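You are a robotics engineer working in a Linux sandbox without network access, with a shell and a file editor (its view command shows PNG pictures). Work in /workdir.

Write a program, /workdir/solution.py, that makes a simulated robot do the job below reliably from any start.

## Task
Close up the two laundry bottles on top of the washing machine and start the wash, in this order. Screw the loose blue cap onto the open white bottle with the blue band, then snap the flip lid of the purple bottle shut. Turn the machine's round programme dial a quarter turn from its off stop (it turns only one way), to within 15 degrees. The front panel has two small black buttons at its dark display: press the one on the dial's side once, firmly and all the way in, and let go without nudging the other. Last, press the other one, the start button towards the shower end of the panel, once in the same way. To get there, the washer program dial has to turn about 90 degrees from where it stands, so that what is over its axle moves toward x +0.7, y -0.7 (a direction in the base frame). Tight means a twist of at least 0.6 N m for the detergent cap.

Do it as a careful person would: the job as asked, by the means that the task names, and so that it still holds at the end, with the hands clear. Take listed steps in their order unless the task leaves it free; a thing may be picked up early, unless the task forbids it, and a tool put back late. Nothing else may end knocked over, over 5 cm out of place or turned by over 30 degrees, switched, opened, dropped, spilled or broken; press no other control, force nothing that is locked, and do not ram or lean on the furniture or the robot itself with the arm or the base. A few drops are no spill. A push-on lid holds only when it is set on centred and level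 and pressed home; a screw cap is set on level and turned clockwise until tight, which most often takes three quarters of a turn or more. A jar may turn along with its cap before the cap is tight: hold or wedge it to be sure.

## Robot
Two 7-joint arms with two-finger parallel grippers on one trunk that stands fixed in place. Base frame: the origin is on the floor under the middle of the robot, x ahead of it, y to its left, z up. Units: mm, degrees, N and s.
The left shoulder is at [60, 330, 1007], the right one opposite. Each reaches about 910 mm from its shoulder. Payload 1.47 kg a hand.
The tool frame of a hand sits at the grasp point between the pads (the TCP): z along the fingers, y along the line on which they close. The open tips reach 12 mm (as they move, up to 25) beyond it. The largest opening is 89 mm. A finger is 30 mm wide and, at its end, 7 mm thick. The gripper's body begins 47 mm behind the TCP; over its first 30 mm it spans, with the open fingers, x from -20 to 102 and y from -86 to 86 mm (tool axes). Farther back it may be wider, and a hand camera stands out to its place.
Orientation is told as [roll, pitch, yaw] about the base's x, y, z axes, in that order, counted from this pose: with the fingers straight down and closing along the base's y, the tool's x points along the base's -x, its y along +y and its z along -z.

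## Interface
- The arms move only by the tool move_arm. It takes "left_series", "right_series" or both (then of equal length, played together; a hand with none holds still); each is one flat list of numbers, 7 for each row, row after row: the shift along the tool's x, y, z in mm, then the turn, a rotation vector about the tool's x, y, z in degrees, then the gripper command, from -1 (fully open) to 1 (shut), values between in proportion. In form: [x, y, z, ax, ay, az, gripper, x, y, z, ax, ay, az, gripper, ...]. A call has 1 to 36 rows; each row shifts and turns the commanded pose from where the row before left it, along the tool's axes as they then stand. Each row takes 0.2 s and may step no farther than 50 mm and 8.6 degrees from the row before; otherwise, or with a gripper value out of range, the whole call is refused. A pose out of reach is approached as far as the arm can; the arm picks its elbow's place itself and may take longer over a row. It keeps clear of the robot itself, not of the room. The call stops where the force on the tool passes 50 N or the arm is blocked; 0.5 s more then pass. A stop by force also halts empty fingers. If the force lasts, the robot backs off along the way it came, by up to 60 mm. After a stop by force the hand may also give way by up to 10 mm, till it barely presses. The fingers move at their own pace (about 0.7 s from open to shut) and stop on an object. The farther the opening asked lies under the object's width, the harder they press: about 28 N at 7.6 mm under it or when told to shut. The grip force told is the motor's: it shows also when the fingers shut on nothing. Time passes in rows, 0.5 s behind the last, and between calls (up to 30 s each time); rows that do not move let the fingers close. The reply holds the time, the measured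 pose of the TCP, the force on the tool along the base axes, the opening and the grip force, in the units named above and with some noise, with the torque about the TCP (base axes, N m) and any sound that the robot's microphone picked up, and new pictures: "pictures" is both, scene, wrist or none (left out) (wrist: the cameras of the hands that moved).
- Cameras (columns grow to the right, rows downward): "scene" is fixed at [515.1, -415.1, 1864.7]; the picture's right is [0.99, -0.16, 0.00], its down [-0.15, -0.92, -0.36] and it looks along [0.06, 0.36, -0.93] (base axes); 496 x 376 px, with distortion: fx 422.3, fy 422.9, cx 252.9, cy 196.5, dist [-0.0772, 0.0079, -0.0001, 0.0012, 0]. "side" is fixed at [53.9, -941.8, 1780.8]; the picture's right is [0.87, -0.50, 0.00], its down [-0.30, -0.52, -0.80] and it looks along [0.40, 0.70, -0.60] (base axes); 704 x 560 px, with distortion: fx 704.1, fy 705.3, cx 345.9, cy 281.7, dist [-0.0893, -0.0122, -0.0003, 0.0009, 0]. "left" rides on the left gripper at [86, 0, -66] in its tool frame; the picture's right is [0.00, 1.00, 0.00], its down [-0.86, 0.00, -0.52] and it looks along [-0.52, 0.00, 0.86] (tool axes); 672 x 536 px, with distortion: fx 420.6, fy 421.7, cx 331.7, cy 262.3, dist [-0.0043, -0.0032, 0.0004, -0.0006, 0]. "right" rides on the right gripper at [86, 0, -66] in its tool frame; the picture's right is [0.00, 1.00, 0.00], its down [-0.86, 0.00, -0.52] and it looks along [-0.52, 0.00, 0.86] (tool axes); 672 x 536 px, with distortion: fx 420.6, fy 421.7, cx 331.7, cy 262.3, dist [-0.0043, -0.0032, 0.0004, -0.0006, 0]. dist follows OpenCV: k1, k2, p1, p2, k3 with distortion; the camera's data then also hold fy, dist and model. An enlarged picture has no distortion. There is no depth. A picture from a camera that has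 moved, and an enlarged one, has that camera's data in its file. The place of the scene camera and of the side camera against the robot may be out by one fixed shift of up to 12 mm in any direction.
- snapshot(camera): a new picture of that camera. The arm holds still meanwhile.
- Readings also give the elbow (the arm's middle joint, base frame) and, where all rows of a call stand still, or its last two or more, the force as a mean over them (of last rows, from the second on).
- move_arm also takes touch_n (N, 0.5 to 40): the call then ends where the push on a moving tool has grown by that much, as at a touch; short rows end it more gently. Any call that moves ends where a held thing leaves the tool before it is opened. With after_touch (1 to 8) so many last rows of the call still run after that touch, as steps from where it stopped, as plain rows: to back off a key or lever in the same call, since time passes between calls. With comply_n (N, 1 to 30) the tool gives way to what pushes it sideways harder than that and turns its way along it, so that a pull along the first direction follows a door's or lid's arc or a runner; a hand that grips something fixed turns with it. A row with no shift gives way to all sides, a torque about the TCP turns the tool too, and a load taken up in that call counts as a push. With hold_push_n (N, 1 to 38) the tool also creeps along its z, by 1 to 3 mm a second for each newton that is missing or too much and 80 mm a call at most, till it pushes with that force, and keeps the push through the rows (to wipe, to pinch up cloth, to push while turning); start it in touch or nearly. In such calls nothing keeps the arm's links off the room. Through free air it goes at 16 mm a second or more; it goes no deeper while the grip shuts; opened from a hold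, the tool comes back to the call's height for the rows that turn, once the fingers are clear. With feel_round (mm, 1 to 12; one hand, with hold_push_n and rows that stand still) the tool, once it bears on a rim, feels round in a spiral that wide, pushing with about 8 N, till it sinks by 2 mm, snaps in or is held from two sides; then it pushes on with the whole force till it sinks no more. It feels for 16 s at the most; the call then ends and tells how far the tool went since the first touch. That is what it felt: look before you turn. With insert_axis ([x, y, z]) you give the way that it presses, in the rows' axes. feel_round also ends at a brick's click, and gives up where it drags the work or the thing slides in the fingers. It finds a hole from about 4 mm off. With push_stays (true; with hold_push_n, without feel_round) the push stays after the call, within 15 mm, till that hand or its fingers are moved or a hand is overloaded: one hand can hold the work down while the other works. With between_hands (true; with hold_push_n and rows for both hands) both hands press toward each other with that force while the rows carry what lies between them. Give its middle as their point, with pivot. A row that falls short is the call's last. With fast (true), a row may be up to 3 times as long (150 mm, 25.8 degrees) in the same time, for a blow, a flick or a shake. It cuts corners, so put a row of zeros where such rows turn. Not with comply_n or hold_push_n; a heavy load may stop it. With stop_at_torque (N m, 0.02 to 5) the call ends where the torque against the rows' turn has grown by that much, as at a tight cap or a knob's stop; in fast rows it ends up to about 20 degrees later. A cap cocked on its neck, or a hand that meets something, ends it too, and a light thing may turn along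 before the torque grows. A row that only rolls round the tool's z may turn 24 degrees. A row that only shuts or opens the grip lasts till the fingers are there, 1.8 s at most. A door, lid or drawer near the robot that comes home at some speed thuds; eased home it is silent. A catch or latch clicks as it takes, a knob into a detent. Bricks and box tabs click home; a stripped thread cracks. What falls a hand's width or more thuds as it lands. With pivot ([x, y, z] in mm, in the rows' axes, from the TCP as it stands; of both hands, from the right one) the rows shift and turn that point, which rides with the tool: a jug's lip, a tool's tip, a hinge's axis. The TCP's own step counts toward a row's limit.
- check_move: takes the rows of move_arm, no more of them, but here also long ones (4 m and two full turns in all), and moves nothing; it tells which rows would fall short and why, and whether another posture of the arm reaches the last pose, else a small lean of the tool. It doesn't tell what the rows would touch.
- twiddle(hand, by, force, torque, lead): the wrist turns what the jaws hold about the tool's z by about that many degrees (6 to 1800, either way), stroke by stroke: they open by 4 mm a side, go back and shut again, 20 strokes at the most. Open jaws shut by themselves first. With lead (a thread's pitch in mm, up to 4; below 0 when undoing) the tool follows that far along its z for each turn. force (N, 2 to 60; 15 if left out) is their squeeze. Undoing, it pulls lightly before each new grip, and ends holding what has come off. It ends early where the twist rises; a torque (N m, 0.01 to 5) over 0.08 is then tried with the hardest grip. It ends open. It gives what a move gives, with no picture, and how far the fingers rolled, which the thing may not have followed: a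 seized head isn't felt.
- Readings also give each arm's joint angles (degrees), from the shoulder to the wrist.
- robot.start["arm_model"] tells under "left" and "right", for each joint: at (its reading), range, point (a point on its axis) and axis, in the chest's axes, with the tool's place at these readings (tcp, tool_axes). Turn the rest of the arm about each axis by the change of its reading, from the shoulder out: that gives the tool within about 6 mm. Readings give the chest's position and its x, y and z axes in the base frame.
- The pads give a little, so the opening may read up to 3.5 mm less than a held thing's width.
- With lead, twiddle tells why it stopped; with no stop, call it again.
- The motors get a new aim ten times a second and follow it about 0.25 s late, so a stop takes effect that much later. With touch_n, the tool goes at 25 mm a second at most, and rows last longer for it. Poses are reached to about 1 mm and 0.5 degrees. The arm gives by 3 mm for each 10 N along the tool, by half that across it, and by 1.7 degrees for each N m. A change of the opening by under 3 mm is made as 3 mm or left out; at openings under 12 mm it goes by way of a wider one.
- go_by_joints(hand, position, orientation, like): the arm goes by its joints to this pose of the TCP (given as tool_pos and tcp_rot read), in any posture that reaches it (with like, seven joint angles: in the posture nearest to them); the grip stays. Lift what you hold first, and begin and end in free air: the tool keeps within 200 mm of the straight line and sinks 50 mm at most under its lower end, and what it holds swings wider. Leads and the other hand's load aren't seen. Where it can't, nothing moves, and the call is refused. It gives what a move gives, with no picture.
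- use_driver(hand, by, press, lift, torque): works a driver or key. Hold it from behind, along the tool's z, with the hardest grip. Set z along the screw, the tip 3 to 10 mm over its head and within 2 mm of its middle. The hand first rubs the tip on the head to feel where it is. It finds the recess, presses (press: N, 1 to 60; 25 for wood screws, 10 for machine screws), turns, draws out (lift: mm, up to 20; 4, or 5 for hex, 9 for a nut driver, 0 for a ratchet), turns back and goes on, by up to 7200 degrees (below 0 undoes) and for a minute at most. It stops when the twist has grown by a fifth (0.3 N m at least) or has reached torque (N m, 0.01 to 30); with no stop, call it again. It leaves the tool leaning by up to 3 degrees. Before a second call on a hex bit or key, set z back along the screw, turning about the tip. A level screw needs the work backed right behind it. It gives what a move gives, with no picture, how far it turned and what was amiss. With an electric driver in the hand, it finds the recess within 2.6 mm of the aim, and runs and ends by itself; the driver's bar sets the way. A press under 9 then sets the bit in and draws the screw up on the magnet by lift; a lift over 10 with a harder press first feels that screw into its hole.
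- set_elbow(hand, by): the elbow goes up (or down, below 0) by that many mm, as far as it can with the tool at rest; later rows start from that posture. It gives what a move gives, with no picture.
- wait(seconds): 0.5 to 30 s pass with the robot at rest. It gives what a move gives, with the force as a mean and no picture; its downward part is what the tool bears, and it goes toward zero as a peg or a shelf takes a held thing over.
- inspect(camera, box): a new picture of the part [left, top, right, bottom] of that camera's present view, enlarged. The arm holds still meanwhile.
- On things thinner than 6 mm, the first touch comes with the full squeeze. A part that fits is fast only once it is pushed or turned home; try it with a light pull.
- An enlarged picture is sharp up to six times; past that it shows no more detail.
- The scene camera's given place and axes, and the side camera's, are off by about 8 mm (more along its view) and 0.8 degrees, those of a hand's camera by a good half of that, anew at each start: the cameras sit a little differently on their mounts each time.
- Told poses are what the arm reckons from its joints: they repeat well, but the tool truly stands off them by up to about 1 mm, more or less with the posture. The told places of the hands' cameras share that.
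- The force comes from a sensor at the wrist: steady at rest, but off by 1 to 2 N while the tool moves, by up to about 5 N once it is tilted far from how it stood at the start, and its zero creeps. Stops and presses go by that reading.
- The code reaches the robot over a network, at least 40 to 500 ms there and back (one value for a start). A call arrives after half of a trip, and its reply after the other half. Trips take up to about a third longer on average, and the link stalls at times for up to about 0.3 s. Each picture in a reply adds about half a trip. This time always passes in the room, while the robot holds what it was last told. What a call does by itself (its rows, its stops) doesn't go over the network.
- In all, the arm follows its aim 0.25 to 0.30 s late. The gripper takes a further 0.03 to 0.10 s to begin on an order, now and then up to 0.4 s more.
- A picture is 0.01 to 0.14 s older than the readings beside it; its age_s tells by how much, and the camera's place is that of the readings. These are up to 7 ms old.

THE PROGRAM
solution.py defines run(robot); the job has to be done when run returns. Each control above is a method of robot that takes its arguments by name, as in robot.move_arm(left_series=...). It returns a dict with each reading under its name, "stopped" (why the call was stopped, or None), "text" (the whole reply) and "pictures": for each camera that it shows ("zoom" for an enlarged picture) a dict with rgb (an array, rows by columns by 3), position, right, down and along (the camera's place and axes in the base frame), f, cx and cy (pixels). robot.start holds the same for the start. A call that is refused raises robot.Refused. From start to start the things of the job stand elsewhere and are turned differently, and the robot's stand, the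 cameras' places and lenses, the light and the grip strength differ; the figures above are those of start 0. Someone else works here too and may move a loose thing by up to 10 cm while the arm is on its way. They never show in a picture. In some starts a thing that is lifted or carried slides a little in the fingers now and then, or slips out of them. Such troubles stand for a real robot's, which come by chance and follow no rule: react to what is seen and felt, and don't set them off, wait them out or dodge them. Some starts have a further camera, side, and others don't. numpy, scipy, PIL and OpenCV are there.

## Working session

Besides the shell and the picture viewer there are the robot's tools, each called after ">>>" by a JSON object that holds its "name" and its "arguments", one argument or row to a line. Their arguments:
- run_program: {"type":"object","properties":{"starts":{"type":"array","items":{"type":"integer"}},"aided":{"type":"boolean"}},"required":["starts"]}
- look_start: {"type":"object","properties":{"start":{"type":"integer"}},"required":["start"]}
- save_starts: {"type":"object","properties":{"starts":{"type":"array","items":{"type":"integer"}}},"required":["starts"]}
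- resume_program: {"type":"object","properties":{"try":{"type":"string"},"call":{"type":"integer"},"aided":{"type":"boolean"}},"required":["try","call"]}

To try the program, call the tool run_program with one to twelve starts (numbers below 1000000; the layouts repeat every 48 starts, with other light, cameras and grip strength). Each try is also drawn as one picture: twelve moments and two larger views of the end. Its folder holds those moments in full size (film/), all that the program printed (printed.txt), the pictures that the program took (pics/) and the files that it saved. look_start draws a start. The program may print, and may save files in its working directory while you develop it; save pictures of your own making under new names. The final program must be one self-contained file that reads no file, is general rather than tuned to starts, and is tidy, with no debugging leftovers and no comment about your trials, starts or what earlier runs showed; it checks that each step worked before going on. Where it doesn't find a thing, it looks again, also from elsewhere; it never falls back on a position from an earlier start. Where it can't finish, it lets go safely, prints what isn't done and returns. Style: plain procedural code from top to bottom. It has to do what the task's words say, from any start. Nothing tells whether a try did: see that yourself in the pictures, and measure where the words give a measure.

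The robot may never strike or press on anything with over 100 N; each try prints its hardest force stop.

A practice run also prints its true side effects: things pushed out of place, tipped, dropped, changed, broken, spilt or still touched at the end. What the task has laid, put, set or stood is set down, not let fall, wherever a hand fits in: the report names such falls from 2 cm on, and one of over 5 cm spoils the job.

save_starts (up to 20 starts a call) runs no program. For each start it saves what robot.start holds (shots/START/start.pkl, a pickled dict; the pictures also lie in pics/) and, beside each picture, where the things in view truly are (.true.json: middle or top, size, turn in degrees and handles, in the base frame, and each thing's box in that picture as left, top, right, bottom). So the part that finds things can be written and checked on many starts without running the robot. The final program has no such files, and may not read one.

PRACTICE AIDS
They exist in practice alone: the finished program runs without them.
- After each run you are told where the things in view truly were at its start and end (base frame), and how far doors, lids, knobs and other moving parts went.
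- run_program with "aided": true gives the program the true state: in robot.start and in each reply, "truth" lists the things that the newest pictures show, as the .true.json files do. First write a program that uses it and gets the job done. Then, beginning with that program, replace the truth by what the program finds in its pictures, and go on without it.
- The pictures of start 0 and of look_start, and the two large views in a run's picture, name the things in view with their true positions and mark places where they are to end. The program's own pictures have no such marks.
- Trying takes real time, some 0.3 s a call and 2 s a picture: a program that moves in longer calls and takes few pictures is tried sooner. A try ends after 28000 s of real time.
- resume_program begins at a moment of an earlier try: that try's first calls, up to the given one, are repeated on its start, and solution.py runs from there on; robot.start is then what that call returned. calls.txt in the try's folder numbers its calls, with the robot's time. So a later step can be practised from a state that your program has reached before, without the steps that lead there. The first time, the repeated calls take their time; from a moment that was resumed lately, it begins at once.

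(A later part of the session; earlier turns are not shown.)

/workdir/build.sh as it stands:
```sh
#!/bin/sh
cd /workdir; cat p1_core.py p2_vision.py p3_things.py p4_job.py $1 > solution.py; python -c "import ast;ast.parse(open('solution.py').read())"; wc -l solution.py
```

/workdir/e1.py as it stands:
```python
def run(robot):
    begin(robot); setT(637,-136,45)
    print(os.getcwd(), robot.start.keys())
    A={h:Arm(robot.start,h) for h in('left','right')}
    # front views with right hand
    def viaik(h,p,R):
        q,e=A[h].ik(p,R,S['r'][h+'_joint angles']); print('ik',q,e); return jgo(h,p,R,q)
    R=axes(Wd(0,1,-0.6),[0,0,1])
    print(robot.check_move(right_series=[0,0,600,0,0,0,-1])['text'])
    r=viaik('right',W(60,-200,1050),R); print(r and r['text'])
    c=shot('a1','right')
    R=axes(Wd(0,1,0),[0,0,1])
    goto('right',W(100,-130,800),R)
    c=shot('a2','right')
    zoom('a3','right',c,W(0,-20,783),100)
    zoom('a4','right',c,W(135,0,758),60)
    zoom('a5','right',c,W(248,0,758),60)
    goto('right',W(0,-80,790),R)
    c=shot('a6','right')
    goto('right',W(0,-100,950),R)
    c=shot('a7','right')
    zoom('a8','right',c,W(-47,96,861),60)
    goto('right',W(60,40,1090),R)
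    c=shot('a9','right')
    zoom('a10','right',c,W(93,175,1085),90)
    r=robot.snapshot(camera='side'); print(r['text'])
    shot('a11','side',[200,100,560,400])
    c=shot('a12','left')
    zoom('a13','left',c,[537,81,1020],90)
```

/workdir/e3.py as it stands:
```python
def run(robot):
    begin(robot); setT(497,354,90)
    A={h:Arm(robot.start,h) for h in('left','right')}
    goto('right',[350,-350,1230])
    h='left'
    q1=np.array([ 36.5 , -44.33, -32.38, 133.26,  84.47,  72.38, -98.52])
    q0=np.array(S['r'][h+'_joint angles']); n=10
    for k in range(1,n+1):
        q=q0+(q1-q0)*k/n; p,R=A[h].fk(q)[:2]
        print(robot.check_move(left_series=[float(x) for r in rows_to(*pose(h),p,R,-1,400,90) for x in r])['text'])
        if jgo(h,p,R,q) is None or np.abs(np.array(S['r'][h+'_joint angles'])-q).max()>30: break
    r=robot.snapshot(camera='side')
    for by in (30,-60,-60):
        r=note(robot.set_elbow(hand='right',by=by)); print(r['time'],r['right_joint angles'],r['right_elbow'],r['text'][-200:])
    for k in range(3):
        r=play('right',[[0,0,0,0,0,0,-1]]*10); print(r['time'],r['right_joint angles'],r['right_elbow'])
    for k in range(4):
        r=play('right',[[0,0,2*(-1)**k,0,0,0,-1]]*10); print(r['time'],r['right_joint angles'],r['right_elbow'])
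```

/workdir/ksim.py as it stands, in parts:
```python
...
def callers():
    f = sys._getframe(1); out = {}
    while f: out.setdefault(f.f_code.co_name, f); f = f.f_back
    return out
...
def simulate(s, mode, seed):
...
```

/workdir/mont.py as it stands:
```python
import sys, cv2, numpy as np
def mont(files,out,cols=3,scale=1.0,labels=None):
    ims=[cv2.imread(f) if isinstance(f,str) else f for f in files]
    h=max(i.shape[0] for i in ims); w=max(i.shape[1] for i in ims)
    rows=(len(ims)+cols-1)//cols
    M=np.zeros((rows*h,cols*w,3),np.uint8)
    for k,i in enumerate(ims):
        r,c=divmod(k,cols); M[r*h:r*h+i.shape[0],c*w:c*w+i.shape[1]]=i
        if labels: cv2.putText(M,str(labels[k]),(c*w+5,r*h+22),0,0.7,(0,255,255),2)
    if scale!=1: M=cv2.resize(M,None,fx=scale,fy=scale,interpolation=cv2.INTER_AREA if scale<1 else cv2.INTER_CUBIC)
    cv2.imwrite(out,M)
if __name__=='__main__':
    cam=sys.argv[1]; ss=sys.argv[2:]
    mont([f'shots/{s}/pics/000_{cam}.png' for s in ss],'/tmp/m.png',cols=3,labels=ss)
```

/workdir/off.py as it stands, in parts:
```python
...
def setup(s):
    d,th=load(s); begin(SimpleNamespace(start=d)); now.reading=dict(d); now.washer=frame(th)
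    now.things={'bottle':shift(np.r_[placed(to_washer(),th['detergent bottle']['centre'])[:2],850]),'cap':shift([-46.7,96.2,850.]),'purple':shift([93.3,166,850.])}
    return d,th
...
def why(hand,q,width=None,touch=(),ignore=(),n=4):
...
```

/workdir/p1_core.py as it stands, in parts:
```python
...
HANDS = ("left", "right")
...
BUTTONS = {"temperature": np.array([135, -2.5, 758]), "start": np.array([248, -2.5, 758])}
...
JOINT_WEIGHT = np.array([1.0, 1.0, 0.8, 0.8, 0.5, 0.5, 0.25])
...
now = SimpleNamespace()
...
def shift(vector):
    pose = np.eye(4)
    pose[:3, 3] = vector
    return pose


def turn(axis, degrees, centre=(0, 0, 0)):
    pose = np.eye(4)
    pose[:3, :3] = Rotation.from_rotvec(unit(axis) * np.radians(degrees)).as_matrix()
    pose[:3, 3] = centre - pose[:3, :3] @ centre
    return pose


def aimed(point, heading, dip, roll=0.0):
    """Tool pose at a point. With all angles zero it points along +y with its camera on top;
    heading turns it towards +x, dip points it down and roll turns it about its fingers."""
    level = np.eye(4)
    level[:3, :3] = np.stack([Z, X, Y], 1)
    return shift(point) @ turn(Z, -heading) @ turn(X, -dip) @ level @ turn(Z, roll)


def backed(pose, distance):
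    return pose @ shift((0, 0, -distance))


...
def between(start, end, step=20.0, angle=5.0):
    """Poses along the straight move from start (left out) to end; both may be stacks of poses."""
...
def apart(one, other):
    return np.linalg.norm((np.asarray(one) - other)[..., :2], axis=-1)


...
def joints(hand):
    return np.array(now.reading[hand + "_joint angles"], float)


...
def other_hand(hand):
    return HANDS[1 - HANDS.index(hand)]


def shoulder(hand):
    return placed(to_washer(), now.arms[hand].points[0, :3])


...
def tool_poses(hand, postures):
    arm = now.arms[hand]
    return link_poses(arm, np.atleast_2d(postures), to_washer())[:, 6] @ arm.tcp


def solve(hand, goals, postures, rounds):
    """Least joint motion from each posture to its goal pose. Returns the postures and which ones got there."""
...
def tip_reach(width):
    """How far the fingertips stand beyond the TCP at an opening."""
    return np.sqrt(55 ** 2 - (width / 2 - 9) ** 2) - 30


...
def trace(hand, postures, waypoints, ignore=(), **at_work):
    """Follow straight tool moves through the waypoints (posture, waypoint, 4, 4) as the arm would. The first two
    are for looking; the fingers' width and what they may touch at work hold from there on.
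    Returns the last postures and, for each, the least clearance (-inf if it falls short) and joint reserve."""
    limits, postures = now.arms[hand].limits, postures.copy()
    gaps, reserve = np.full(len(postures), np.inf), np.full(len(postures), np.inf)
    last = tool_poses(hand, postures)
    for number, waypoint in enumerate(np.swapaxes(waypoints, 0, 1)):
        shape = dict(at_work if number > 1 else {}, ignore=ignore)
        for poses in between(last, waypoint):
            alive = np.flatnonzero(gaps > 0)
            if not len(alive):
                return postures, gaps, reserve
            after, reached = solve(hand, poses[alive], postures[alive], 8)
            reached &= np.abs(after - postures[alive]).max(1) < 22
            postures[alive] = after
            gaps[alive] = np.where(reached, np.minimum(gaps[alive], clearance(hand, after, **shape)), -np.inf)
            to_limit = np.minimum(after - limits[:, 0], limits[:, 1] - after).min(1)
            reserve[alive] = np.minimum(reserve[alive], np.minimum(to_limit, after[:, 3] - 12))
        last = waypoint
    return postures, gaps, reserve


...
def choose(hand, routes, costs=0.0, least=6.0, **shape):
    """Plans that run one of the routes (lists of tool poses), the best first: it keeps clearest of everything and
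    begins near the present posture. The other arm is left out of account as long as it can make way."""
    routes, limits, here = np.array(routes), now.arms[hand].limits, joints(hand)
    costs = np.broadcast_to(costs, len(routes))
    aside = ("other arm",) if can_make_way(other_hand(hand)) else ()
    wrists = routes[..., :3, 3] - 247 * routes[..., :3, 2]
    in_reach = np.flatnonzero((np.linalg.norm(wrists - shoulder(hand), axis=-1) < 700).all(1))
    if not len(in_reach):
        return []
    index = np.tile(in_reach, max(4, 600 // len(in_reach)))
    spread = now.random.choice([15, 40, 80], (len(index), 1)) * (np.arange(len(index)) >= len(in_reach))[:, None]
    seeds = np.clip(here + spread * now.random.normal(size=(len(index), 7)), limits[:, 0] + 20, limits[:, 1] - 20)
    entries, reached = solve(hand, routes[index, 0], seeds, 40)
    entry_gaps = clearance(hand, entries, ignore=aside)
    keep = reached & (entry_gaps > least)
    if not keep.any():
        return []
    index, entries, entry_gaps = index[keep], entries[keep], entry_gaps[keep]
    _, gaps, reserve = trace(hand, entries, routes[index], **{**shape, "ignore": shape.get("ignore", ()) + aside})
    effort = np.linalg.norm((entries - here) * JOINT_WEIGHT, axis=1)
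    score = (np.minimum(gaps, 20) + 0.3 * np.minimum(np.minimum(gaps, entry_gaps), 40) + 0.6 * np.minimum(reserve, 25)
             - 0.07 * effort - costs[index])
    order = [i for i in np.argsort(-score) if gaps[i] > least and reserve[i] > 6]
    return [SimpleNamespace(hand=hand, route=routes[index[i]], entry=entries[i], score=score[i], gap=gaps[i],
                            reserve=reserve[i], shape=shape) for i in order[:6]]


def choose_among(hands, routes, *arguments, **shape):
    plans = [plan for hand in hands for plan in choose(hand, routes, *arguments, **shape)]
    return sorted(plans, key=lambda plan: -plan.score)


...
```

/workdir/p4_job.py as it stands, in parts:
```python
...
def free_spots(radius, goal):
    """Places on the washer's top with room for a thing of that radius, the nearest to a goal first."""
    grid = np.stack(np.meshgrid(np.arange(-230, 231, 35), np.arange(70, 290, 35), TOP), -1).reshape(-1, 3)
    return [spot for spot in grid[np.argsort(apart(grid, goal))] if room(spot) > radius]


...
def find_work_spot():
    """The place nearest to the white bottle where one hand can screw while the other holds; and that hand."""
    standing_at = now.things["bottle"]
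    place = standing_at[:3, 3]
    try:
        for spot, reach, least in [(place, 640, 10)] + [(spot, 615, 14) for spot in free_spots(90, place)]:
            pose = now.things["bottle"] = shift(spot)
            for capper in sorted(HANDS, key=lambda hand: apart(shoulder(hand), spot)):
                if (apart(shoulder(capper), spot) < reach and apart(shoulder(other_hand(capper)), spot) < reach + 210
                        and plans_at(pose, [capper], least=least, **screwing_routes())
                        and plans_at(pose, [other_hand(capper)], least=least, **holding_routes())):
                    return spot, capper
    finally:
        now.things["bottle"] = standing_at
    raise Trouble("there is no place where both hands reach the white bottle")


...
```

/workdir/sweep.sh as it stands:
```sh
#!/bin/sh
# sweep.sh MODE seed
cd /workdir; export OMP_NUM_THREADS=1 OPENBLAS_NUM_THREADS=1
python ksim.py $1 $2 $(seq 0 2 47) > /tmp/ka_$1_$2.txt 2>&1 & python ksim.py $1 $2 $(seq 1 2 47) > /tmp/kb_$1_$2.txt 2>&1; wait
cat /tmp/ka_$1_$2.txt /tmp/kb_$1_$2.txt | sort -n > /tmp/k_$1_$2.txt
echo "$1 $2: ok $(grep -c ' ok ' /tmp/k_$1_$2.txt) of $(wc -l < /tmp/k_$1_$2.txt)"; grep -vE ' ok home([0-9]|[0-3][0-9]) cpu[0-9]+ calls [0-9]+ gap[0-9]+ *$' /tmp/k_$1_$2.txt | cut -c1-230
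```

```bash
cd /workdir && grep -n -A3 check_move e1.py e3.py | cut -c1-260 | head -30; cut -c1-900 runs/008_start21/printed.txt | head -30; grep -i -B1 -A6 "check\|fall" runs/004_start0/printed.txt | cut -c1-500 | head -40
```

```text
e1.py:9:    print(robot.check_move(right_series=[0,0,600,0,0,0,-1])['text'])
e1.py-10-    r=viaik('right',W(60,-200,1050),R); print(r and r['text'])
e1.py-11-    c=shot('a1','right')
e1.py-12-    R=axes(Wd(0,1,0),[0,0,1])
--
e3.py:10:        print(robot.check_move(left_series=[float(x) for r in rows_to(*pose(h),p,R,-1,400,90) for x in r])['text'])
e3.py-11-        if jgo(h,p,R,q) is None or np.abs(np.array(S['r'][h+'_joint angles'])-q).max()>30: break
e3.py-12-    r=robot.snapshot(camera='side')
e3.py-13-    for by in (30,-60,-60):
goto right [-0.3  0.1  0. ] 0.1 [34.7, -30.4, -22.0, 97.4, -11.8, 110.7, -168.9] [0.2, 0.4, 0.3] 88.9
every row is in reach
jgo left 3.8 None [-0.2  0.   0. ] [60.2, -33.7, -12.9, 81.2, 1.1, 129.8, -128.6] [  58.55  -33.59  -12.33   81.28    1.43  129.73 -129.73]
every row is in reach
jgo left 5.2 None [ 0.3  0.5 -0.2] [56.4, -34.9, -14.6, 87.1, 10.4, 123.3, -126.1] [  56.1   -34.79  -14.56   87.05   10.65  123.36 -126.26]
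every row is in reach
jgo left 6.5 None [0.5 0.1 0.3] [55.3, -36.1, -17.3, 92.6, 19.2, 116.9, -122.2] [  53.65  -35.98  -16.78   92.83   19.88  116.98 -122.8 ]
every row is in reach
jgo left 7.8 None [ 0.3  0.2 -0.7] [52.0, -37.3, -19.3, 98.6, 28.7, 110.4, -119.2] [  51.2   -37.17  -19.01   98.6    29.11  110.61 -119.33]
every row is in reach
jgo left 9.1 None [ 0.2 -0.5  0.1] [50.4, -38.5, -21.9, 104.2, 37.7, 103.9, -115.4] [  48.75  -38.36  -21.24  104.38   38.34  104.24 -115.86]
every row is in reach
jgo left 10.4 None [0.6 0.1 0.3] [46.8, -39.4, -23.8, 109.9, 47.5, 97.9, -112.4] [  46.3   -39.56  -23.47  110.16   47.56   97.87 -112.39]
every row is in reach
jgo left 11.8 None [0.3 0.1 0. ] [44.6, -40.9, -26.0, 115.8, 56.3, 91.1, -108.6] [  43.85  -40.75  -25.7   115.93   56.79   91.5  -108.92]
every row is in reach
jgo left 13.1 None [-0.1  0.4  0.3] [42.5, -42.3, -28.5, 121.8, 65.7, 84.6, -105.2] [  41.4   -41.94  -27.92  121.71   66.02   85.12 -105.46]
every row is in reach
jgo left 14.6 None [ 0.4 -0.  -0.3] [39.1, -42.9, -30.4, 127.3, 75.2, 79.0, -101.9] [  38.95  -43.14  -30.15  127.48   75.24   78.75 -101.99]
every row is in reach
jgo left 15.9 None [-0.1  1.   0.7] [36.3, -44.4, -32.3, 133.1, 84.4, 72.4, -98.3] [ 36.5  -44.33 -32.38 133.26  84.47  72.38 -98.52]
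17.4 [19.5, -28.0, -13.7, 97.7, -7.1, 109.5, -175.1] [-23.0, -372.9, 1290.0] right_elbow: [-23.0, -372.9, 1290.0]
right hand out of reach, approached as far as the arm can: row 1
chest position: [0.1, 0.1, 1007.1]
chest axes: [[1.0, 0.0, 0.0], [0.0, 1.0, 0.0], [0.0, 0.0, 1.0]]
19.4 [84.8, -49.0, -36.0, 94.5, -32.7, 123.7, -140.3] [73.0, -525.1, 1230.9] s: [84.8, -49.0, -36.0, 94.5, -32.7, 123.7, -140.3]
right_elbow: [73.0, -525.1, 1230.9]
chest position: [0.2, 0.1, 1007.1]
chest axes: [[1.0, 0.0001, -0.0001], [-0.0001, 1.0, 0.0], [0.0001, 0.0, 1.0]]
20.9 [114.4, -64.3, -29.6, 90.2, -45.8, 141.5, -118.4] [185.0, -542.1, 1175.1] , -64.3, -29.6, 90.2, -45.8, 141.5, -118.4]
```

```bash
cd /workdir && export OMP_NUM_THREADS=1 OPENBLAS_NUM_THREADS=1; cat > t47.py <<'EOF'
exec(open('/workdir/off.py').read())
d, th = setup(8)
rng = np.random.default_rng([8, 0]); now.washer = shift(np.r_[rng.uniform(-12, 12, 2), 0]) @ now.washer
q0 = np.array([114.3,-11.2,-65.7,128.2,86.5,-39.6,-73.3]); P = tool_poses('left', q0)[0]
pts = [[-199.0, 134.0, 1049.0], [-199.0, 134.0, 1057.0], [59.0, 274.0, 1057.0]]
for step in (20, 12, 4):
    q = q0[None]; last = P; print('step', step); k = 0
    for p in pts:
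        w = P.copy(); w[:3, 3] = p
        for x in between(last, w, step):
            q2, ok = solve('left', x, q, 8); k += 1
            if k % (40 // step) == 0: print(x[:3, 3], q2[0], ok, np.abs(q2 - q).max().round(1))
            q = q2
        last = w
EOF
python t47.py
```

```text
step 20
[-209.   126.8 1056.5] [115.3   0.9 -73.7 127.2  84.8 -27.4 -65.6] [ True] 6.9
[-199.  134. 1057.] [114.5   7.8 -76.6 125.3  86.9 -20.5 -64.5] [ True] 7.1
[-164.6  152.7 1057. ] [ 90.9  15.1 -57.6 115.9  95.2 -14.5 -71.3] [False] 15.6
[-130.2  171.3 1057. ] [ 57.5  18.1 -24.9 100.4 113.  -18.6 -94.6] [ True] 11.8
[ -95.8  190.  1057. ] [  39.9   25.1   -7.7   85.7  122.6  -22.5 -109.3] [ True] 7.5
[ -61.4  208.7 1057. ] [  29.4   34.5    4.4   69.2  127.3  -28.  -120.6] [ True] 8.8
[ -27.   227.3 1057. ] [  23.4   50.    17.1   42.3  129.3  -38.  -135.1] [ True] 16.2
[   7.4  246.  1057. ] [  13.    60.1   50.6   39.4   96.5  -46.4 -129.7] [False] 10.4
[  41.8  264.7 1057. ] [  11.    64.    54.8   39.4   91.   -46.1 -129.1] [False] 1.6
step 12
[-206.5  128.6 1054.6] [114.7   2.8 -74.  127.3  84.2 -25.6 -64. ] [ True] 5.5
[-188.7  139.6 1057. ] [110.   13.  -74.8 122.8  90.1 -15.6 -65.2] [ True] 5.5
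[-157.7  156.4 1057. ] [ 79.7  14.8 -46.3 111.1 104.  -16.3 -82. ] [ True] 10.5
[-126.8  173.2 1057. ] [ 55.7  18.9 -23.5  98.4 116.3 -18.8 -98.3] [ True] 7.0
[ -95.8  190.  1057. ] [  40.5   25.2   -8.6   85.5  123.8  -22.3 -110.3] [ True] 4.4
[ -64.8  206.8 1057. ] [  30.7   33.4    2.5   70.8  128.   -27.2 -120.2] [ True] 5.2
[ -33.9  223.6 1057. ] [  24.5   45.6   13.    49.9  130.1  -34.9 -131.5] [ True] 8.4
[  -2.9  240.4 1057. ] [  15.4   60.7   50.5   34.7   98.1  -47.8 -133. ] [False] 12.9
[  28.   257.2 1057. ] [  13.4   64.8   56.1   34.7   90.8  -47.7 -132.1] [False] 0.9
[  59.  274. 1057.] [  12.3   67.    54.6   34.7   90.6  -45.5 -131.5] [False] 0.7
step 4
[-201.7  132.  1051. ] [112.4   5.8 -73.4 127.4  82.3 -22.7 -60.5] [ True] 2.2
[-174.6  147.2 1057. ] [ 98.1  14.5 -64.3 117.9  96.3 -14.6 -71.9] [ True] 4.0
[-139.7  166.2 1057. ] [ 65.2  17.  -32.8 103.7 112.1 -17.4 -92.2] [ True] 2.8
[-104.9  185.1 1057. ] [  44.6   23.2  -12.8   89.4  122.3  -21.  -107.3] [ True] 1.6
[ -70.  204. 1057.] [  32.2   31.9    0.4   73.5  127.7  -26.1 -118.7] [ True] 1.7
[ -35.1  222.9 1057. ] [  24.8   44.8   12.2   51.2  130.4  -34.3 -131. ] [ True] 2.9
[  -0.3  241.8 1057. ] [  13.4   61.9   57.2   36.8   90.9  -49.4 -131.1] [False] 0.4
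[  34.6  260.8 1057. ] [  12.2   64.7   55.6   36.8   90.8  -47.  -130.8] [False] 0.3
```

```bash
cd /workdir && export OMP_NUM_THREADS=1 OPENBLAS_NUM_THREADS=1; cat > t48.py <<'EOF'
import sys
a = sys.argv[1:]; sys.argv = ['ksim.py', a[0]]
__name__ = 'x'
exec(open('/workdir/ksim.py').read())
_gt = go_to
S = []
def go_to(plan):
    ok = _gt(plan)
    if ok and len(plan.route) > 1:
        q = joints(plan.hand)[None]; last = tool_poses(plan.hand, q)[0]; m = 0
        for w in plan.route:
            for x in between(last, w):
                q2, r = solve(plan.hand, x, q, 8); m = max(m, np.abs(q2 - q).max()); q = q2
            last = w
        cs = [n for n in callers() if n in ('carry_bottle', 'pick_cap', 'put_cap_down', 'hand_over', 'bring_cap_over_neck', 'shut_lid', 'turn_dial', 'press_button', 'viewpoints', 'screw_cap', 'find_panel')]
        S.append('%s:%.0f' % (cs[0][:5], m))
    return ok
for s in a[2:]:
    simulate(int(s), a[0], int(a[1])); print('    ', *S); S.clear()
EOF
(python t48.py j 0 8 3 5 21 45 > /tmp/a.txt 2>&1 &) ; python t48.py j 0 6 13 15 19 22 40 > /tmp/b.txt 2>&1; sleep 3; cut -c1-200 /tmp/a.txt /tmp/b.txt
```

```text
8 ok home14 cpu31 calls 250 gap-59 ['carry_bottle'] [(-58.9, 'trunk3', 49, 3)] {('release', 'carry_bottle'), ('carry_bottle',)} 
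     carry:9 pick_:3 bring:3 screw:3 screw:6 shut_:9 carry:12 carry:6 carry:10 turn_:4 press:3 press:6
3 ok home15 cpu18 calls 137 gap10  
     carry:6 pick_:3 bring:5 screw:3 screw:6 shut_:4 carry:6 turn_:4 press:5 press:3
5 ok home28 cpu15 calls 116 gap8  
     carry:4 pick_:3 bring:3 screw:3 screw:6 shut_:10 turn_:5 press:3 press:4
21 ok home0 cpu9 calls 102 gap10  
     pick_:5 bring:3 screw:5 screw:4 shut_:5 turn_:5 press:2 press:2
45 ok home16 cpu22 calls 188 gap3  
     carry:7 carry:4 pick_:3 bring:3 screw:4 screw:4 shut_:3 carry:5 turn_:5 press:3 press:3
6 ok home20 cpu15 calls 112 gap8  
     carry:3 pick_:3 bring:3 screw:3 screw:6 shut_:6 turn_:5 press:3 press:3
13 ok home3 cpu14 calls 128 gap9  
     carry:4 pick_:3 bring:8 screw:3 screw:5 shut_:4 carry:7 turn_:5 press:3 press:3
15 ok home1 cpu16 calls 122 gap8  
     carry:4 pick_:3 bring:5 screw:2 screw:6 shut_:10 carry:6 turn_:5 press:2 press:3
19 ok home3 cpu20 calls 141 gap5  
     carry:5 pick_:2 bring:4 screw:3 screw:6 shut_:8 carry:5 turn_:11 press:3 press:6
22 ok home13 cpu14 calls 153 gap3  
     carry:4 pick_:3 bring:3 screw:4 screw:4 shut_:5 carry:3 turn_:5 press:10 press:2
40 ok home1 cpu14 calls 131 gap3  
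     carry:3 pick_:3 bring:3 screw:4 screw:4 shut_:8 carry:3 turn_:5 press:3 press:3
```

```bash
cd /workdir && python - <<'EOF'
s = open('p1_core.py').read()
old = """            reached &= np.abs(after - postures[alive]).max(1) < 22
            postures[alive] = after
"""
new = """            calm = 50 - 3.5 * np.abs(after - postures[alive]).max(1)
            postures[alive] = after
"""
assert old in s; s = s.replace(old, new)
old = "            reserve[alive] = np.minimum(reserve[alive], np.minimum(to_limit, after[:, 3] - 12))\n"
new = "            reserve[alive] = np.min([reserve[alive], to_limit, after[:, 3] - 12, calm], 0)\n"
assert old in s; s = s.replace(old, new)
old = """    Returns the last postures and, for each, the least clearance (-inf if it falls short) and joint reserve.\"\"\""""
new = """    Returns the last postures and, for each, the least clearance (-inf if it falls short) and the least reserve:
    how far it keeps from joint limits, from a stretched elbow and from places where the joints swing fast.\"\"\""""
assert old in s; s = s.replace(old, new)
open('p1_core.py', 'w').write(s)
s = open('p4_job.py').read()
old = """    place = standing_at[:3, 3]
    try:
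        for spot, reach, least in [(place, 640, 10)] + [(spot, 615, 14) for spot in free_spots(90, place)]:
"""
new = """    place = standing_at[:3, 3]
    elsewhere = [(spot, 577, 14) for spot in free_spots(90, place) if apart(spot, place) > 15]
    try:
        for spot, reach, least in [(place, 590, 10)] + elsewhere:
"""
assert old in s; s = s.replace(old, new)
s = s.replace("apart(shoulder(other_hand(capper)), spot) < reach + 210", "apart(shoulder(other_hand(capper)), spot) < reach + 250")
open('p4_job.py', 'w').write(s)
EOF
./sweep.sh j 0
```

```text
j 0: ok 47 of 48
0 Not done: shut the flip lid; put t home0 cpu23 calls 95 gap11  {'the arms find no clea': 9} X:shut_lid/6
18 ok home3 cpu24 calls 147 gap7  {'the arms find no clea': 2} X:shut_lid/6
47 ok home2 cpu23 calls 147 gap8  {'the arms find no clea': 2} X:shut_lid/6
```

```bash
cd /workdir && export OMP_NUM_THREADS=1 OPENBLAS_NUM_THREADS=1; cat > t49.py <<'EOF'
import sys
a = sys.argv[1:]; sys.argv = ['ksim.py', a[0]]
__name__ = 'x'
exec(open('/workdir/ksim.py').read())
_gt, _rw, _jw = go_to, runs_well, joint_way
def runs_well(plan, posture):
    _, gap, reserve = trace(plan.hand, posture[None], plan.route[None], **plan.shape); r = _rw(plan, posture)
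    if 'shut_lid' in callers(): print('     rw', r, gap.round(1), reserve.round(1), file=sys.stderr)
    return r
def joint_way(hand, goal):
    r = _jw(hand, goal)
    if 'shut_lid' in callers(): print('     jw', r is not None, why(hand, joints(hand), n=2), why(hand, goal, n=2), file=sys.stderr)
    return r
def go_to(plan):
    ok = _gt(plan)
    if 'shut_lid' in callers(): print('go', plan.hand, ok, len(plan.route), round(plan.gap), round(plan.reserve), plan.route[0][:3, 3], plan.route[0][:3, 2], now.things['bottle'][:2, 3], file=sys.stderr)
    return ok
for s in a[2:]:
    simulate(int(s), a[0], int(a[1]))
EOF
(python t49.py j 0 0 > /tmp/a.txt 2>&1 &) ; python t49.py j 0 18 > /tmp/b.txt 2>&1; sleep 3; head -30 /tmp/a.txt | cut -c1-200; echo; head -24 /tmp/b.txt | cut -c1-200
```

```text
     rw False [-11.4] [27.2]
go left False 12 7 21 [  -3.3  210.1 1149.2] [ 0.9  0.2 -0.3] [-233.9   72.4]
     rw True [96.3] [50.]
     jw True [(52.2, 'trunk1', 44, 2), (52.8, 'other', 55, 4)] [(96.3, 'self1'), (101.3, 'self2')]
     rw True [96.3] [50.]
go right True 1 96 50 [ -57.8 -423.4 1270. ] [ 0. -0. -1.] [-233.9   72.4]
     rw False [7.4] [12.3]
     rw False [7.4] [12.8]
go left False 12 7 21 [  -3.3  210.1 1149.2] [ 0.9  0.2 -0.3] [-233.9   72.4]
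     rw False [7.4] [12.3]
     rw False [7.4] [12.8]
go left False 12 7 21 [  -3.3  210.1 1149.2] [ 0.9  0.2 -0.3] [-233.9   72.4]
     rw False [7.4] [12.3]
     rw False [7.4] [12.7]
go left False 12 7 21 [  -3.3  210.1 1149.2] [ 0.9  0.2 -0.3] [-233.9   72.4]
     rw False [7.4] [12.3]
     rw False [7.4] [12.6]
go left False 12 7 21 [  -3.3  210.1 1149.2] [ 0.9  0.2 -0.3] [-233.9   72.4]
     rw False [7.4] [12.3]
     rw False [7.4] [12.5]
go left False 12 7 21 [  -3.3  210.1 1149.2] [ 0.9  0.2 -0.3] [-233.9   72.4]
     rw False [7.4] [12.3]
     rw False [7.4] [12.4]
go left False 12 7 20 [  -3.3  210.1 1149.2] [ 0.9  0.2 -0.3] [-233.9   72.4]
     rw False [7.4] [12.3]
     rw False [7.4] [12.7]
go left False 12 7 21 [  -3.3  210.1 1149.2] [ 0.9  0.2 -0.3] [-233.9   72.4]
     rw False [7.4] [12.3]
     rw False [7.4] [12.7]
go left False 12 7 21 [  -3.3  210.1 1149.2] [ 0.9  0.2 -0.3] [-233.9   72.4]

     rw False [-7.5] [21.9]
     rw False [-14.6] [22.8]
go left False 12 7 22 [   1.3  218.2 1149.2] [ 0.9  0.2 -0.3] [-233.4  173.2]
     rw True [104.4] [50.]
     rw True [104.2] [50.]
go right True 1 108 50 [ -46.2 -427.  1270. ] [ 0. -0. -1.] [-233.4  173.2]
     rw False [7.4] [13.3]
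     rw False [7.4] [14.1]
go left False 12 7 22 [   1.3  218.2 1149.2] [ 0.9  0.2 -0.3] [-233.4  173.2]
     rw False [7.4] [13.3]
     rw False [7.4] [14.1]
go left False 12 7 22 [   1.3  218.2 1149.2] [ 0.9  0.2 -0.3] [-233.4  173.2]
     rw False [7.4] [13.3]
     rw False [7.4] [14.]
go left False 12 7 22 [   1.3  218.2 1149.2] [ 0.9  0.2 -0.3] [-233.4  173.2]
     rw False [7.4] [13.3]
     rw False [7.4] [14.]
go left False 12 7 22 [   1.3  218.2 1149.2] [ 0.9  0.2 -0.3] [-233.4  173.2]
     rw False [7.4] [13.3]
     rw False [7.4] [14.2]
go left False 12 7 22 [   1.3  218.2 1149.2] [ 0.9  0.2 -0.3] [-233.4  173.2]
     rw False [7.4] [13.3]
     rw False [7.4] [14.3]
go left False 12 7 22 [   1.3  218.2 1149.2] [ 0.9  0.2 -0.3] [-233.4  173.2]
```

```bash
cd /workdir && python - <<'EOF'
s = open('p1_core.py').read()
new = """            reached &= np.abs(after - postures[alive]).max(1) < 22
            postures[alive] = after
"""
old = """            calm = 50 - 3.5 * np.abs(after - postures[alive]).max(1)
            postures[alive] = after
"""
assert old in s; s = s.replace(old, new)
new = "            reserve[alive] = np.min([reserve[alive], to_limit, after[:, 3] - 12], 0)\n"
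old = "            reserve[alive] = np.min([reserve[alive], to_limit, after[:, 3] - 12, calm], 0)\n"
assert old in s; s = s.replace(old, new)
new = """    Returns the last postures and, for each, the least clearance (-inf if it falls short) and joint reserve.\"\"\""""
old = """    Returns the last postures and, for each, the least clearance (-inf if it falls short) and the least reserve:
    how far it keeps from joint limits, from a stretched elbow and from places where the joints swing fast.\"\"\""""
assert old in s; s = s.replace(old, new)
old = """    _, gaps, reserve = trace(hand, entries, routes[index], **{**shape, "ignore": shape.get("ignore", ()) + aside})
    effort = np.linalg.norm((entries - here) * JOINT_WEIGHT, axis=1)
"""
new = """    ends, gaps, reserve = trace(hand, entries, routes[index], **{**shape, "ignore": shape.get("ignore", ()) + aside})
    effort = np.linalg.norm(np.array([entries - here, 2 * (ends - entries)]) * JOINT_WEIGHT, axis=2).sum(0)
"""
assert old in s; s = s.replace(old, new)
old = """it keeps clearest of everything and
    begins near the present posture. The other arm is left out of account as long as it can make way.\"\"\""""
new = """it keeps clearest of everything and
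    moves the joints least. The other arm is left out of account as long as it can make way.\"\"\""""
assert old in s; s = s.replace(old, new)
open('p1_core.py', 'w').write(s)
EOF
./sweep.sh j 0
```

```text
j 0: ok 48 of 48
26 ok home0 cpu18 calls 152 gap-5 ['screw_cap'] [(-5.0, 'trunk1', 44, 2)]  
```

```bash
cd /workdir && grep -n "effort\|elsewhere" p1_core.py p4_job.py && ./sweep.sh jb 2
```

```text
p1_core.py:370:    effort = np.linalg.norm(np.array([entries - here, 2 * (ends - entries)]) * JOINT_WEIGHT, axis=2).sum(0)
p1_core.py:372:             - 0.07 * effort - costs[index])
p4_job.py:115:    elsewhere = [(spot, 577, 14) for spot in free_spots(90, place) if apart(spot, place) > 15]
p4_job.py:117:        for spot, reach, least in [(place, 590, 10)] + elsewhere:
jb 2: ok 48 of 48
4 ok home0 cpu24 calls 177 gap7  {'the arms find no clea': 1} moved bottle[-146.  264.] X:screw_cap/0
14 ok home0 cpu15 calls 148 gap8  {'the arms find no clea': 1} moved bottle[-97. 110.] X:bring_cap_over_neck/0
27 ok home0 cpu21 calls 153 gap7  {'the arms find no clea': 1} moved bottle[-145.  241.] X:screw_cap/0
28 ok home0 cpu29 calls 166 gap5  {'the arms find no clea': 1} moved bottle[-129.  237.] X:bring_cap_over_neck/0
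36 ok home0 cpu26 calls 180 gap10  {'the arms find no clea': 1} moved bottle[-162.  265.] X:bring_cap_over_neck/0
41 ok home0 cpu26 calls 150 gap9  {'the arms find no clea': 1} moved bottle[-160.  226.] X:bring_cap_over_neck/0
45 ok home0 cpu18 calls 176 gap-50 ['press_button'] [(-50.2, 'self1')] {('press_button',)} {'the arms find no clea': 1} moved bottle[-211.  198.] X:carry_bottle/0
46 ok home0 cpu26 calls 161 gap4  {'the arms find no clea': 1} moved bottle[  4. 255.] X:carry_bottle/0
```

```bash
cd /workdir && export OMP_NUM_THREADS=1 OPENBLAS_NUM_THREADS=1; cat > t50.py <<'EOF'
exec(open('/workdir/off.py').read())
for s in map(int, sys.argv[1:]):
  for j in (-12, 0, 12):
    d, th = setup(s); now.washer = now.washer @ shift((j, j, 0))
    out = []
    for name in BUTTONS:
        ways = [(roll, tilt) for roll in range(-60, 61, 20) for tilt in (18, 28, 38, 48)]
        poses = [shift(BUTTONS[name]) @ turn(Y, roll) @ aimed((0, 0, 0), 0, tilt) @ shift((-15, 0, -tip_reach(0))) for roll, tilt in ways]
        for deep, least in ((0, 6), (9, 1)):
            routes = [[backed(pose, 110), backed(pose, 70), shift(-10 * Y) @ pose, shift(deep * Y) @ pose] for pose in poses]
            p = choose_among(HANDS, routes, width=0, touch=("washer",), least=least, costs=[0.1 * abs(roll) + 0.3 * tilt for roll, tilt in ways])
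            if p:
                p = p[0]; k = int(np.argmin([np.abs(r[0] - p.route[0]).max() for r in routes])); e = trace(p.hand, p.entry[None], p.route[None], **{**p.shape, 'ignore': ('other arm',)})[0][0]
                out.append('%s %s g%.0f r%.0f %s' % (p.hand[0], ways[k], p.gap, p.reserve, why(p.hand, e, 0, ('washer',), n=1)[0][1:3]))
            else: out.append('NONE')
    print(s, j, ' | '.join(out), flush=True)
EOF
(python t50.py 21 22 25 31 0 3 8 > /tmp/a.txt 2>&1 &) ; python t50.py 32 33 40 45 13 19 47 > /tmp/b.txt 2>&1; sleep 4; cat /tmp/a.txt /tmp/b.txt | cut -c1-220
```

```text
21 -12 l (0, 38) g20 r47 ('door', 8) | l (0, 38) g15 r33 ('washer', 29) | l (-60, 28) g29 r16 ('washer', 29) | l (-60, 28) g20 r16 ('washer', 29)
21 0 l (0, 38) g20 r49 ('door', 8) | l (0, 28) g17 r31 ('door', 8) | l (-60, 28) g29 r14 ('washer', 29) | l (-40, 28) g20 r21 ('washer', 29)
21 12 l (0, 38) g20 r51 ('door', 8) | l (0, 38) g15 r36 ('washer', 29) | l (-60, 28) g29 r13 ('washer', 29) | l (-60, 28) g20 r13 ('washer', 29)
22 -12 l (-20, 38) g16 r30 ('washer', 29) | r (-40, 28) g18 r13 ('door', 0) | l (-60, 38) g8 r11 ('washer', 29) | NONE
22 0 l (-40, 28) g18 r24 ('door', 0) | l (-20, 28) g16 r14 ('door', 0) | l (-40, 38) g8 r9 ('washer', 29) | NONE
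22 12 l (-40, 28) g18 r24 ('door', 0) | l (-20, 28) g16 r16 ('door', 0) | l (-60, 38) g8 r8 ('washer', 29) | NONE
25 -12 l (0, 38) g20 r26 ('door', 0) | l (0, 28) g17 r29 ('door', 8) | l (-40, 28) g24 r25 ('bottle', 37) | l (-40, 28) g20 r25 ('washer', 29)
25 0 l (0, 38) g20 r26 ('door', 0) | l (0, 28) g17 r29 ('door', 8) | l (-40, 28) g29 r25 ('washer', 29) | l (-40, 28) g20 r25 ('washer', 29)
25 12 l (0, 38) g20 r26 ('door', 8) | l (0, 28) g17 r30 ('door', 8) | l (-60, 28) g29 r12 ('washer', 29) | l (-60, 28) g20 r12 ('washer', 29)
31 -12 l (0, 38) g20 r28 ('door', 0) | l (0, 28) g17 r26 ('door', 0) | l (-40, 28) g29 r25 ('washer', 29) | l (-40, 28) g20 r26 ('washer', 29)
31 0 l (0, 38) g20 r28 ('door', 8) | l (0, 28) g17 r25 ('door', 0) | l (-40, 28) g29 r25 ('washer', 29) | l (-40, 28) g20 r25 ('washer', 29)
31 12 l (0, 38) g20 r29 ('door', 8) | l (0, 28) g17 r26 ('door', 0) | l (-40, 28) g29 r25 ('washer', 29) | l (-40, 28) g20 r25 ('washer', 29)
0 -12 r (0, 38) g20 r42 ('door', 8) | r (0, 28) g16 r33 ('door', 8) | r (-20, 18) g30 r21 ('washer', 16) | r (-20, 18) g25 r21 ('washer', 16)
0 0 r (0, 38) g20 r45 ('door', 8) | r (0, 28) g16 r36 ('door', 8) | r (-20, 18) g30 r25 ('washer', 16) | r (-20, 18) g25 r24 ('washer', 16)
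0 12 r (0, 38) g20 r48 ('door', 8) | r (0, 28) g16 r37 ('door', 8) | r (-20, 18) g30 r23 ('washer', 16) | r (-20, 18) g25 r24 ('washer', 16)
3 -12 r (0, 38) g20 r37 ('door', 0) | r (0, 28) g17 r34 ('door', 8) | r (-20, 28) g31 r32 ('washer', 29) | r (-20, 18) g25 r20 ('washer', 16)
3 0 r (0, 38) g20 r40 ('door', 0) | r (0, 28) g17 r35 ('door', 8) | r (-20, 28) g31 r32 ('washer', 29) | r (-20, 18) g25 r21 ('washer', 16)
3 12 r (0, 38) g19 r39 ('door', 8) | r (0, 28) g16 r28 ('door', 8) | r (-20, 18) g30 r23 ('washer', 16) | r (-20, 18) g25 r22 ('washer', 16)
8 -12 r (0, 38) g20 r43 ('door', 8) | r (0, 28) g16 r33 ('door', 8) | r (-20, 18) g30 r23 ('washer', 16) | r (-20, 18) g25 r23 ('washer', 16)
8 0 r (0, 38) g19 r46 ('door', 8) | r (0, 28) g16 r36 ('door', 8) | r (-20, 18) g30 r25 ('washer', 16) | r (-20, 18) g25 r24 ('washer', 16)
8 12 r (0, 38) g20 r48 ('door', 8) | r (0, 28) g16 r38 ('door', 8) | r (-20, 18) g30 r26 ('washer', 16) | r (-20, 18) g25 r25 ('washer', 16)
32 -12 r (0, 38) g20 r34 ('door', 0) | r (0, 28) g17 r32 ('door', 0) | l (-60, 28) g29 r12 ('washer', 29) | l (-60, 28) g20 r12 ('washer', 29)
32 0 r (-20, 28) g16 r26 ('door', 0) | r (-20, 28) g16 r26 ('door', 0) | l (-20, 38) g16 r31 ('washer', 29) | l (-40, 28) g20 r11 ('washer', 29)
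32 12 r (-20, 28) g16 r24 ('door', 0) | l (0, 28) g17 r32 ('door', 8) | l (-60, 28) g29 r10 ('washer', 29) | l (-60, 28) g20 r9 ('washer', 29)
33 -12 r (0, 38) g20 r34 ('door', 0) | r (0, 28) g17 r33 ('door', 0) | l (-40, 28) g29 r24 ('washer', 29) | l (-60, 28) g20 r12 ('washer', 29)
33 0 r (-20, 28) g16 r25 ('door', 0) | r (-20, 28) g16 r26 ('door', 0) | l (-40, 28) g29 r25 ('washer', 29) | l (-60, 28) g20 r11 ('washer', 29)
33 12 l (0, 28) g17 r30 ('door', 8) | l (0, 38) g15 r51 ('washer', 29) | l (-60, 28) g29 r10 ('washer', 29) | l (-60, 28) g20 r10 ('washer', 29)
40 -12 r (-40, 28) g18 r24 ('door', 0) | l (0, 48) g11 r43 ('washer', 29) | l (-60, 38) g8 r11 ('washer', 29) | NONE
40 0 l (-20, 38) g16 r27 ('washer', 29) | l (-20, 28) g16 r38 ('door', 0) | l (-60, 38) g8 r10 ('washer', 29) | NONE
40 12 l (-20, 38) g16 r33 ('washer', 29) | l (-20, 28) g16 r20 ('door', 0) | l (-60, 38) g8 r8 ('washer', 29) | NONE
45 -12 l (-40, 28) g18 r26 ('door', 0) | l (-40, 28) g18 r26 ('door', 0) | l (-40, 38) g8 r26 ('washer', 29) | NONE
45 0 l (-40, 28) g18 r25 ('door', 0) | l (-40, 28) g18 r26 ('door', 0) | l (-40, 38) g8 r25 ('washer', 29) | NONE
45 12 l (-40, 28) g18 r25 ('door', 0) | l (-40, 28) g18 r27 ('door', 0) | l (-60, 38) g8 r15 ('washer', 29) | NONE
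13 -12 r (0, 38) g19 r30 ('door', 8) | r (40, 28) g18 r36 ('door', 8) | r (-20, 18) g30 r24 ('washer', 16) | r (-20, 18) g25 r24 ('washer', 16)
13 0 r (0, 38) g19 r31 ('door', 8) | r (40, 28) g18 r36 ('door', 8) | r (-20, 18) g30 r24 ('washer', 16) | r (-20, 18) g25 r23 ('washer', 16)
13 12 r (0, 38) g20 r33 ('door', 8) | r (0, 28) g16 r27 ('door', 8) | r (-20, 18) g30 r22 ('washer', 16) | r (-20, 18) g25 r21 ('washer', 16)
19 -12 r (0, 38) g19 r47 ('door', 8) | r (0, 28) g16 r34 ('door', 8) | r (-20, 28) g31 r30 ('washer', 29) | r (-20, 18) g25 r21 ('washer', 16)
19 0 r (0, 38) g19 r48 ('door', 8) | r (0, 28) g16 r35 ('door', 8) | r (-20, 28) g31 r31 ('washer', 29) | r (-20, 18) g25 r23 ('washer', 16)
19 12 r (0, 38) g19 r49 ('door', 8) | r (0, 28) g16 r35 ('door', 8) | r (-20, 18) g30 r21 ('washer', 16) | r (-20, 18) g25 r20 ('washer', 16)
47 -12 r (0, 38) g19 r40 ('door', 8) | r (0, 28) g16 r30 ('door', 8) | r (-20, 18) g30 r23 ('washer', 16) | r (-20, 18) g25 r24 ('washer', 16)
47 0 r (0, 38) g19 r41 ('door', 8) | r (0, 28) g16 r32 ('door', 8) | r (-20, 18) g30 r23 ('washer', 16) | r (-20, 18) g25 r25 ('washer', 16)
47 12 r (0, 38) g20 r43 ('door', 8) | r (0, 28) g16 r34 ('door', 8) | r (-20, 18) g30 r25 ('washer', 16) | r (-20, 18) g25 r23 ('washer', 16)
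```

```bash
cd /workdir; for d in runs/*; do s=${d##*start}; l=$((s % 48)); case $l in 22|40|45) [ -f $d/log.txt ] && grep -q press_button $d/log.txt && echo "$d layout $l";; esac; done; for d in $(ls -d runs/* | while read d; do s=${d##*start}; l=$((s % 48)); case $l in 22|40|45) [ -f $d/log.txt ] && grep -q press_button $d/log.txt && echo $d;; esac; done | tail -3); do echo == $d; grep -E "press_button|go " $d/log.txt | grep -v set_opening | tail -16 | cut -c1-170; done
```

```text
runs/020_start22 layout 22
runs/020_start40 layout 40
runs/020_start45 layout 45
== runs/020_start22
   go left True head27 dip28 gap12 res25 score11 calls5 cpu0.1
#181 t306 press_button/approach  l p[215.4 -91.  795. ] F[1.7 1.4 0.9] Tz0.12 w88.9  
#185 t310 attempt/press_button  l p[244.4 -45.4 763.3] F[1.5 0.9 0.6] Tz0.13 w0.0  
#186 t312 attempt/press_button  l p[244.5 -36.3 763.1] F[1.7 1.5 0.6] Tz0.11 w0.0  
#187 t312 attempt/press_button  l p[244.4 -33.5 762.9] F[1.5 0.7 0.7] Tz0.10 w0.0  
#188 t314 attempt/press_button  l p[244.5 -31.1 762.7] F[ 1.6 -0.4  0.7] Tz0.11 w0.0 click 
#189 t315 attempt/press_button  l p[244.5 -30.6 762.7] F[ 1.4 -2.3  0.8] Tz0.14 w0.0  
#190 t316 attempt/press_button  l p[244.2 -30.5 763. ] F[ 0.8 -5.3  0.9] Tz0.17 w0.0  
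#191 t317 attempt/press_button  l p[244.1 -30.5 763.1] F[-0.1 -8.   1. ] Tz0.15 w0.0  
#192 t318 attempt/press_button  l p[244.  -30.5 763.2] F[ -0.6 -10.5   1.1] Tz0.20 w0.0  
#193 t319 attempt/press_button  l p[244.  -30.4 763.2] F[ -2.  -12.9   1.8] Tz0.20 w0.0  
#194 t320 attempt/press_button  l p[243.9 -30.4 763.2] F[ -2.7 -15.7   1.8] Tz0.22 w0.0  
#195 t321 attempt/press_button  l p[243.8 -30.4 763.3] F[ -3.6 -18.2   1.8] Tz0.25 w0.0  
#196 t322 attempt/press_button  l p[243.7 -44.4 762.1] F[1.3 1.7 0.7] Tz0.07 w0.0  
#197 t324 attempt/press_button  l p[215.7 -90.  796.1] F[1.3 1.2 0.8] Tz0.09 w0.0  
#199 t326 attempt/press_button  l p[ 199.9 -121.3  815.9] F[1.4 1.4 0.9] Tz0.08 w0.0  
== runs/020_start40
   go left True head27 dip28 gap9 res25 score11 calls1 cpu0.0
#166 t293 press_button/approach  l p[218.2 -89.5 795.7] F[-0.1 -0.1 -1. ] Tz0.00 w88.7  
#170 t298 attempt/press_button  l p[245.6 -43.8 762.8] F[ 0.5 -0.1 -1.1] Tz0.07 w0.0  
#171 t300 attempt/press_button  l p[246.2 -35.2 763.5] F[-0.  -0.1 -0.6] Tz0.02 w0.0  
#172 t301 attempt/press_button  l p[245.7 -33.  763.3] F[-0.6 -1.1 -0.4] Tz0.01 w0.0  
#173 t302 attempt/press_button  l p[245.8 -31.5 763.6] F[-0.4 -2.8 -1. ] Tz0.02 w0.0 click 
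#174 t303 attempt/press_button  l p[246.  -30.  763.4] F[-1.5 -4.   0.2] Tz0.03 w0.0  
#175 t304 attempt/press_button  l p[245.8 -29.9 763.4] F[-0.5 -6.2  0.3] Tz0.00 w0.0  
#176 t305 attempt/press_button  l p[245.8 -29.9 763.5] F[-3.8 -9.3  0.3] Tz0.08 w0.0  
#177 t306 attempt/press_button  l p[245.8 -29.8 763.5] F[ -5.1 -12.1   0.5] Tz0.12 w0.0  
#178 t308 attempt/press_button  l p[245.7 -29.8 763.5] F[ -6.3 -14.6   0.5] Tz0.14 w0.0  
#179 t309 attempt/press_button  l p[245.6 -29.8 763.6] F[ -5.5 -17.3   0.1] Tz0.13 w0.0  
#180 t310 attempt/press_button  l p[245.5 -29.8 763.7] F[ -6.9 -19.9   0.1] Tz0.15 w0.0  
#181 t311 attempt/press_button  l p[245.5 -44.1 762.2] F[ 0.   0.2 -0.9] Tz0.00 w0.0  
#182 t313 attempt/press_button  l p[217.4 -89.1 796.7] F[ 0.2 -0.1 -0.9] Tz0.03 w0.0  
#184 t314 attempt/press_button  l p[ 201.8 -119.4  816. ] F[-0.1  0.2 -1. ] Tz0.00 w0.0  
== runs/020_start45
   go left True head34 dip18 gap9 res8 score-12 calls26 cpu0.7
#256 t479 press_button/approach  l p[208.3 -86.9 784.9] F[-0.5 -0.3  0. ] Tz-0.05 w88.8  
#260 t485 attempt/press_button  l p[244.5 -43.4 763.2] F[-0.3  0.  -0.1] Tz-0.06 w0.0  
#261 t488 attempt/press_button  l p[245.6 -34.3 763.4] F[-0.5  0.1 -0.1] Tz-0.09 w0.0  
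#262 t489 attempt/press_button  l p[245.8 -31.7 763.4] F[-0.4 -0.2 -0.1] Tz-0.08 w0.0  
#263 t490 attempt/press_button  l p[245.6 -30.7 763.4] F[-0.8 -2.6  0.1] Tz-0.08 w0.0  
#264 t492 attempt/press_button  l p[245.6 -28.9 763.4] F[-0.  -3.9 -0.1] Tz-0.09 w0.0 click 
#265 t493 attempt/press_button  l p[245.5 -28.5 763.5] F[-0.  -6.4  0. ] Tz-0.08 w0.0  
#266 t494 attempt/press_button  l p[245.5 -28.4 763.5] F[-0.9 -8.9  0. ] Tz-0.08 w0.0  
#267 t496 attempt/press_button  l p[245.4 -28.4 763.6] F[ -1.9 -11.2   0.7] Tz-0.08 w0.0  
#268 t497 attempt/press_button  l p[245.3 -28.4 763.6] F[ -2.8 -13.6   0.8] Tz-0.06 w0.0  
#269 t499 attempt/press_button  l p[245.2 -28.4 763.7] F[ -2.1 -16.5   0.3] Tz-0.08 w0.0  
#270 t500 attempt/press_button  l p[244.8 -28.5 763.9] F[ -3.2 -18.9   0.3] Tz-0.08 w0.0  
#271 t502 attempt/press_button  l p[245.9 -42.9 762.9] F[-0.5  0.1 -0.1] Tz-0.09 w0.0  
#272 t504 attempt/press_button  l p[206.9 -88.4 786. ] F[-0.5  0.2  0. ] Tz-0.09 w0.0  
#274 t506 attempt/press_button  l p[ 185.9 -120.   797.1] F[-0.6  0.  -0.1] Tz-0.08 w0.0  
```

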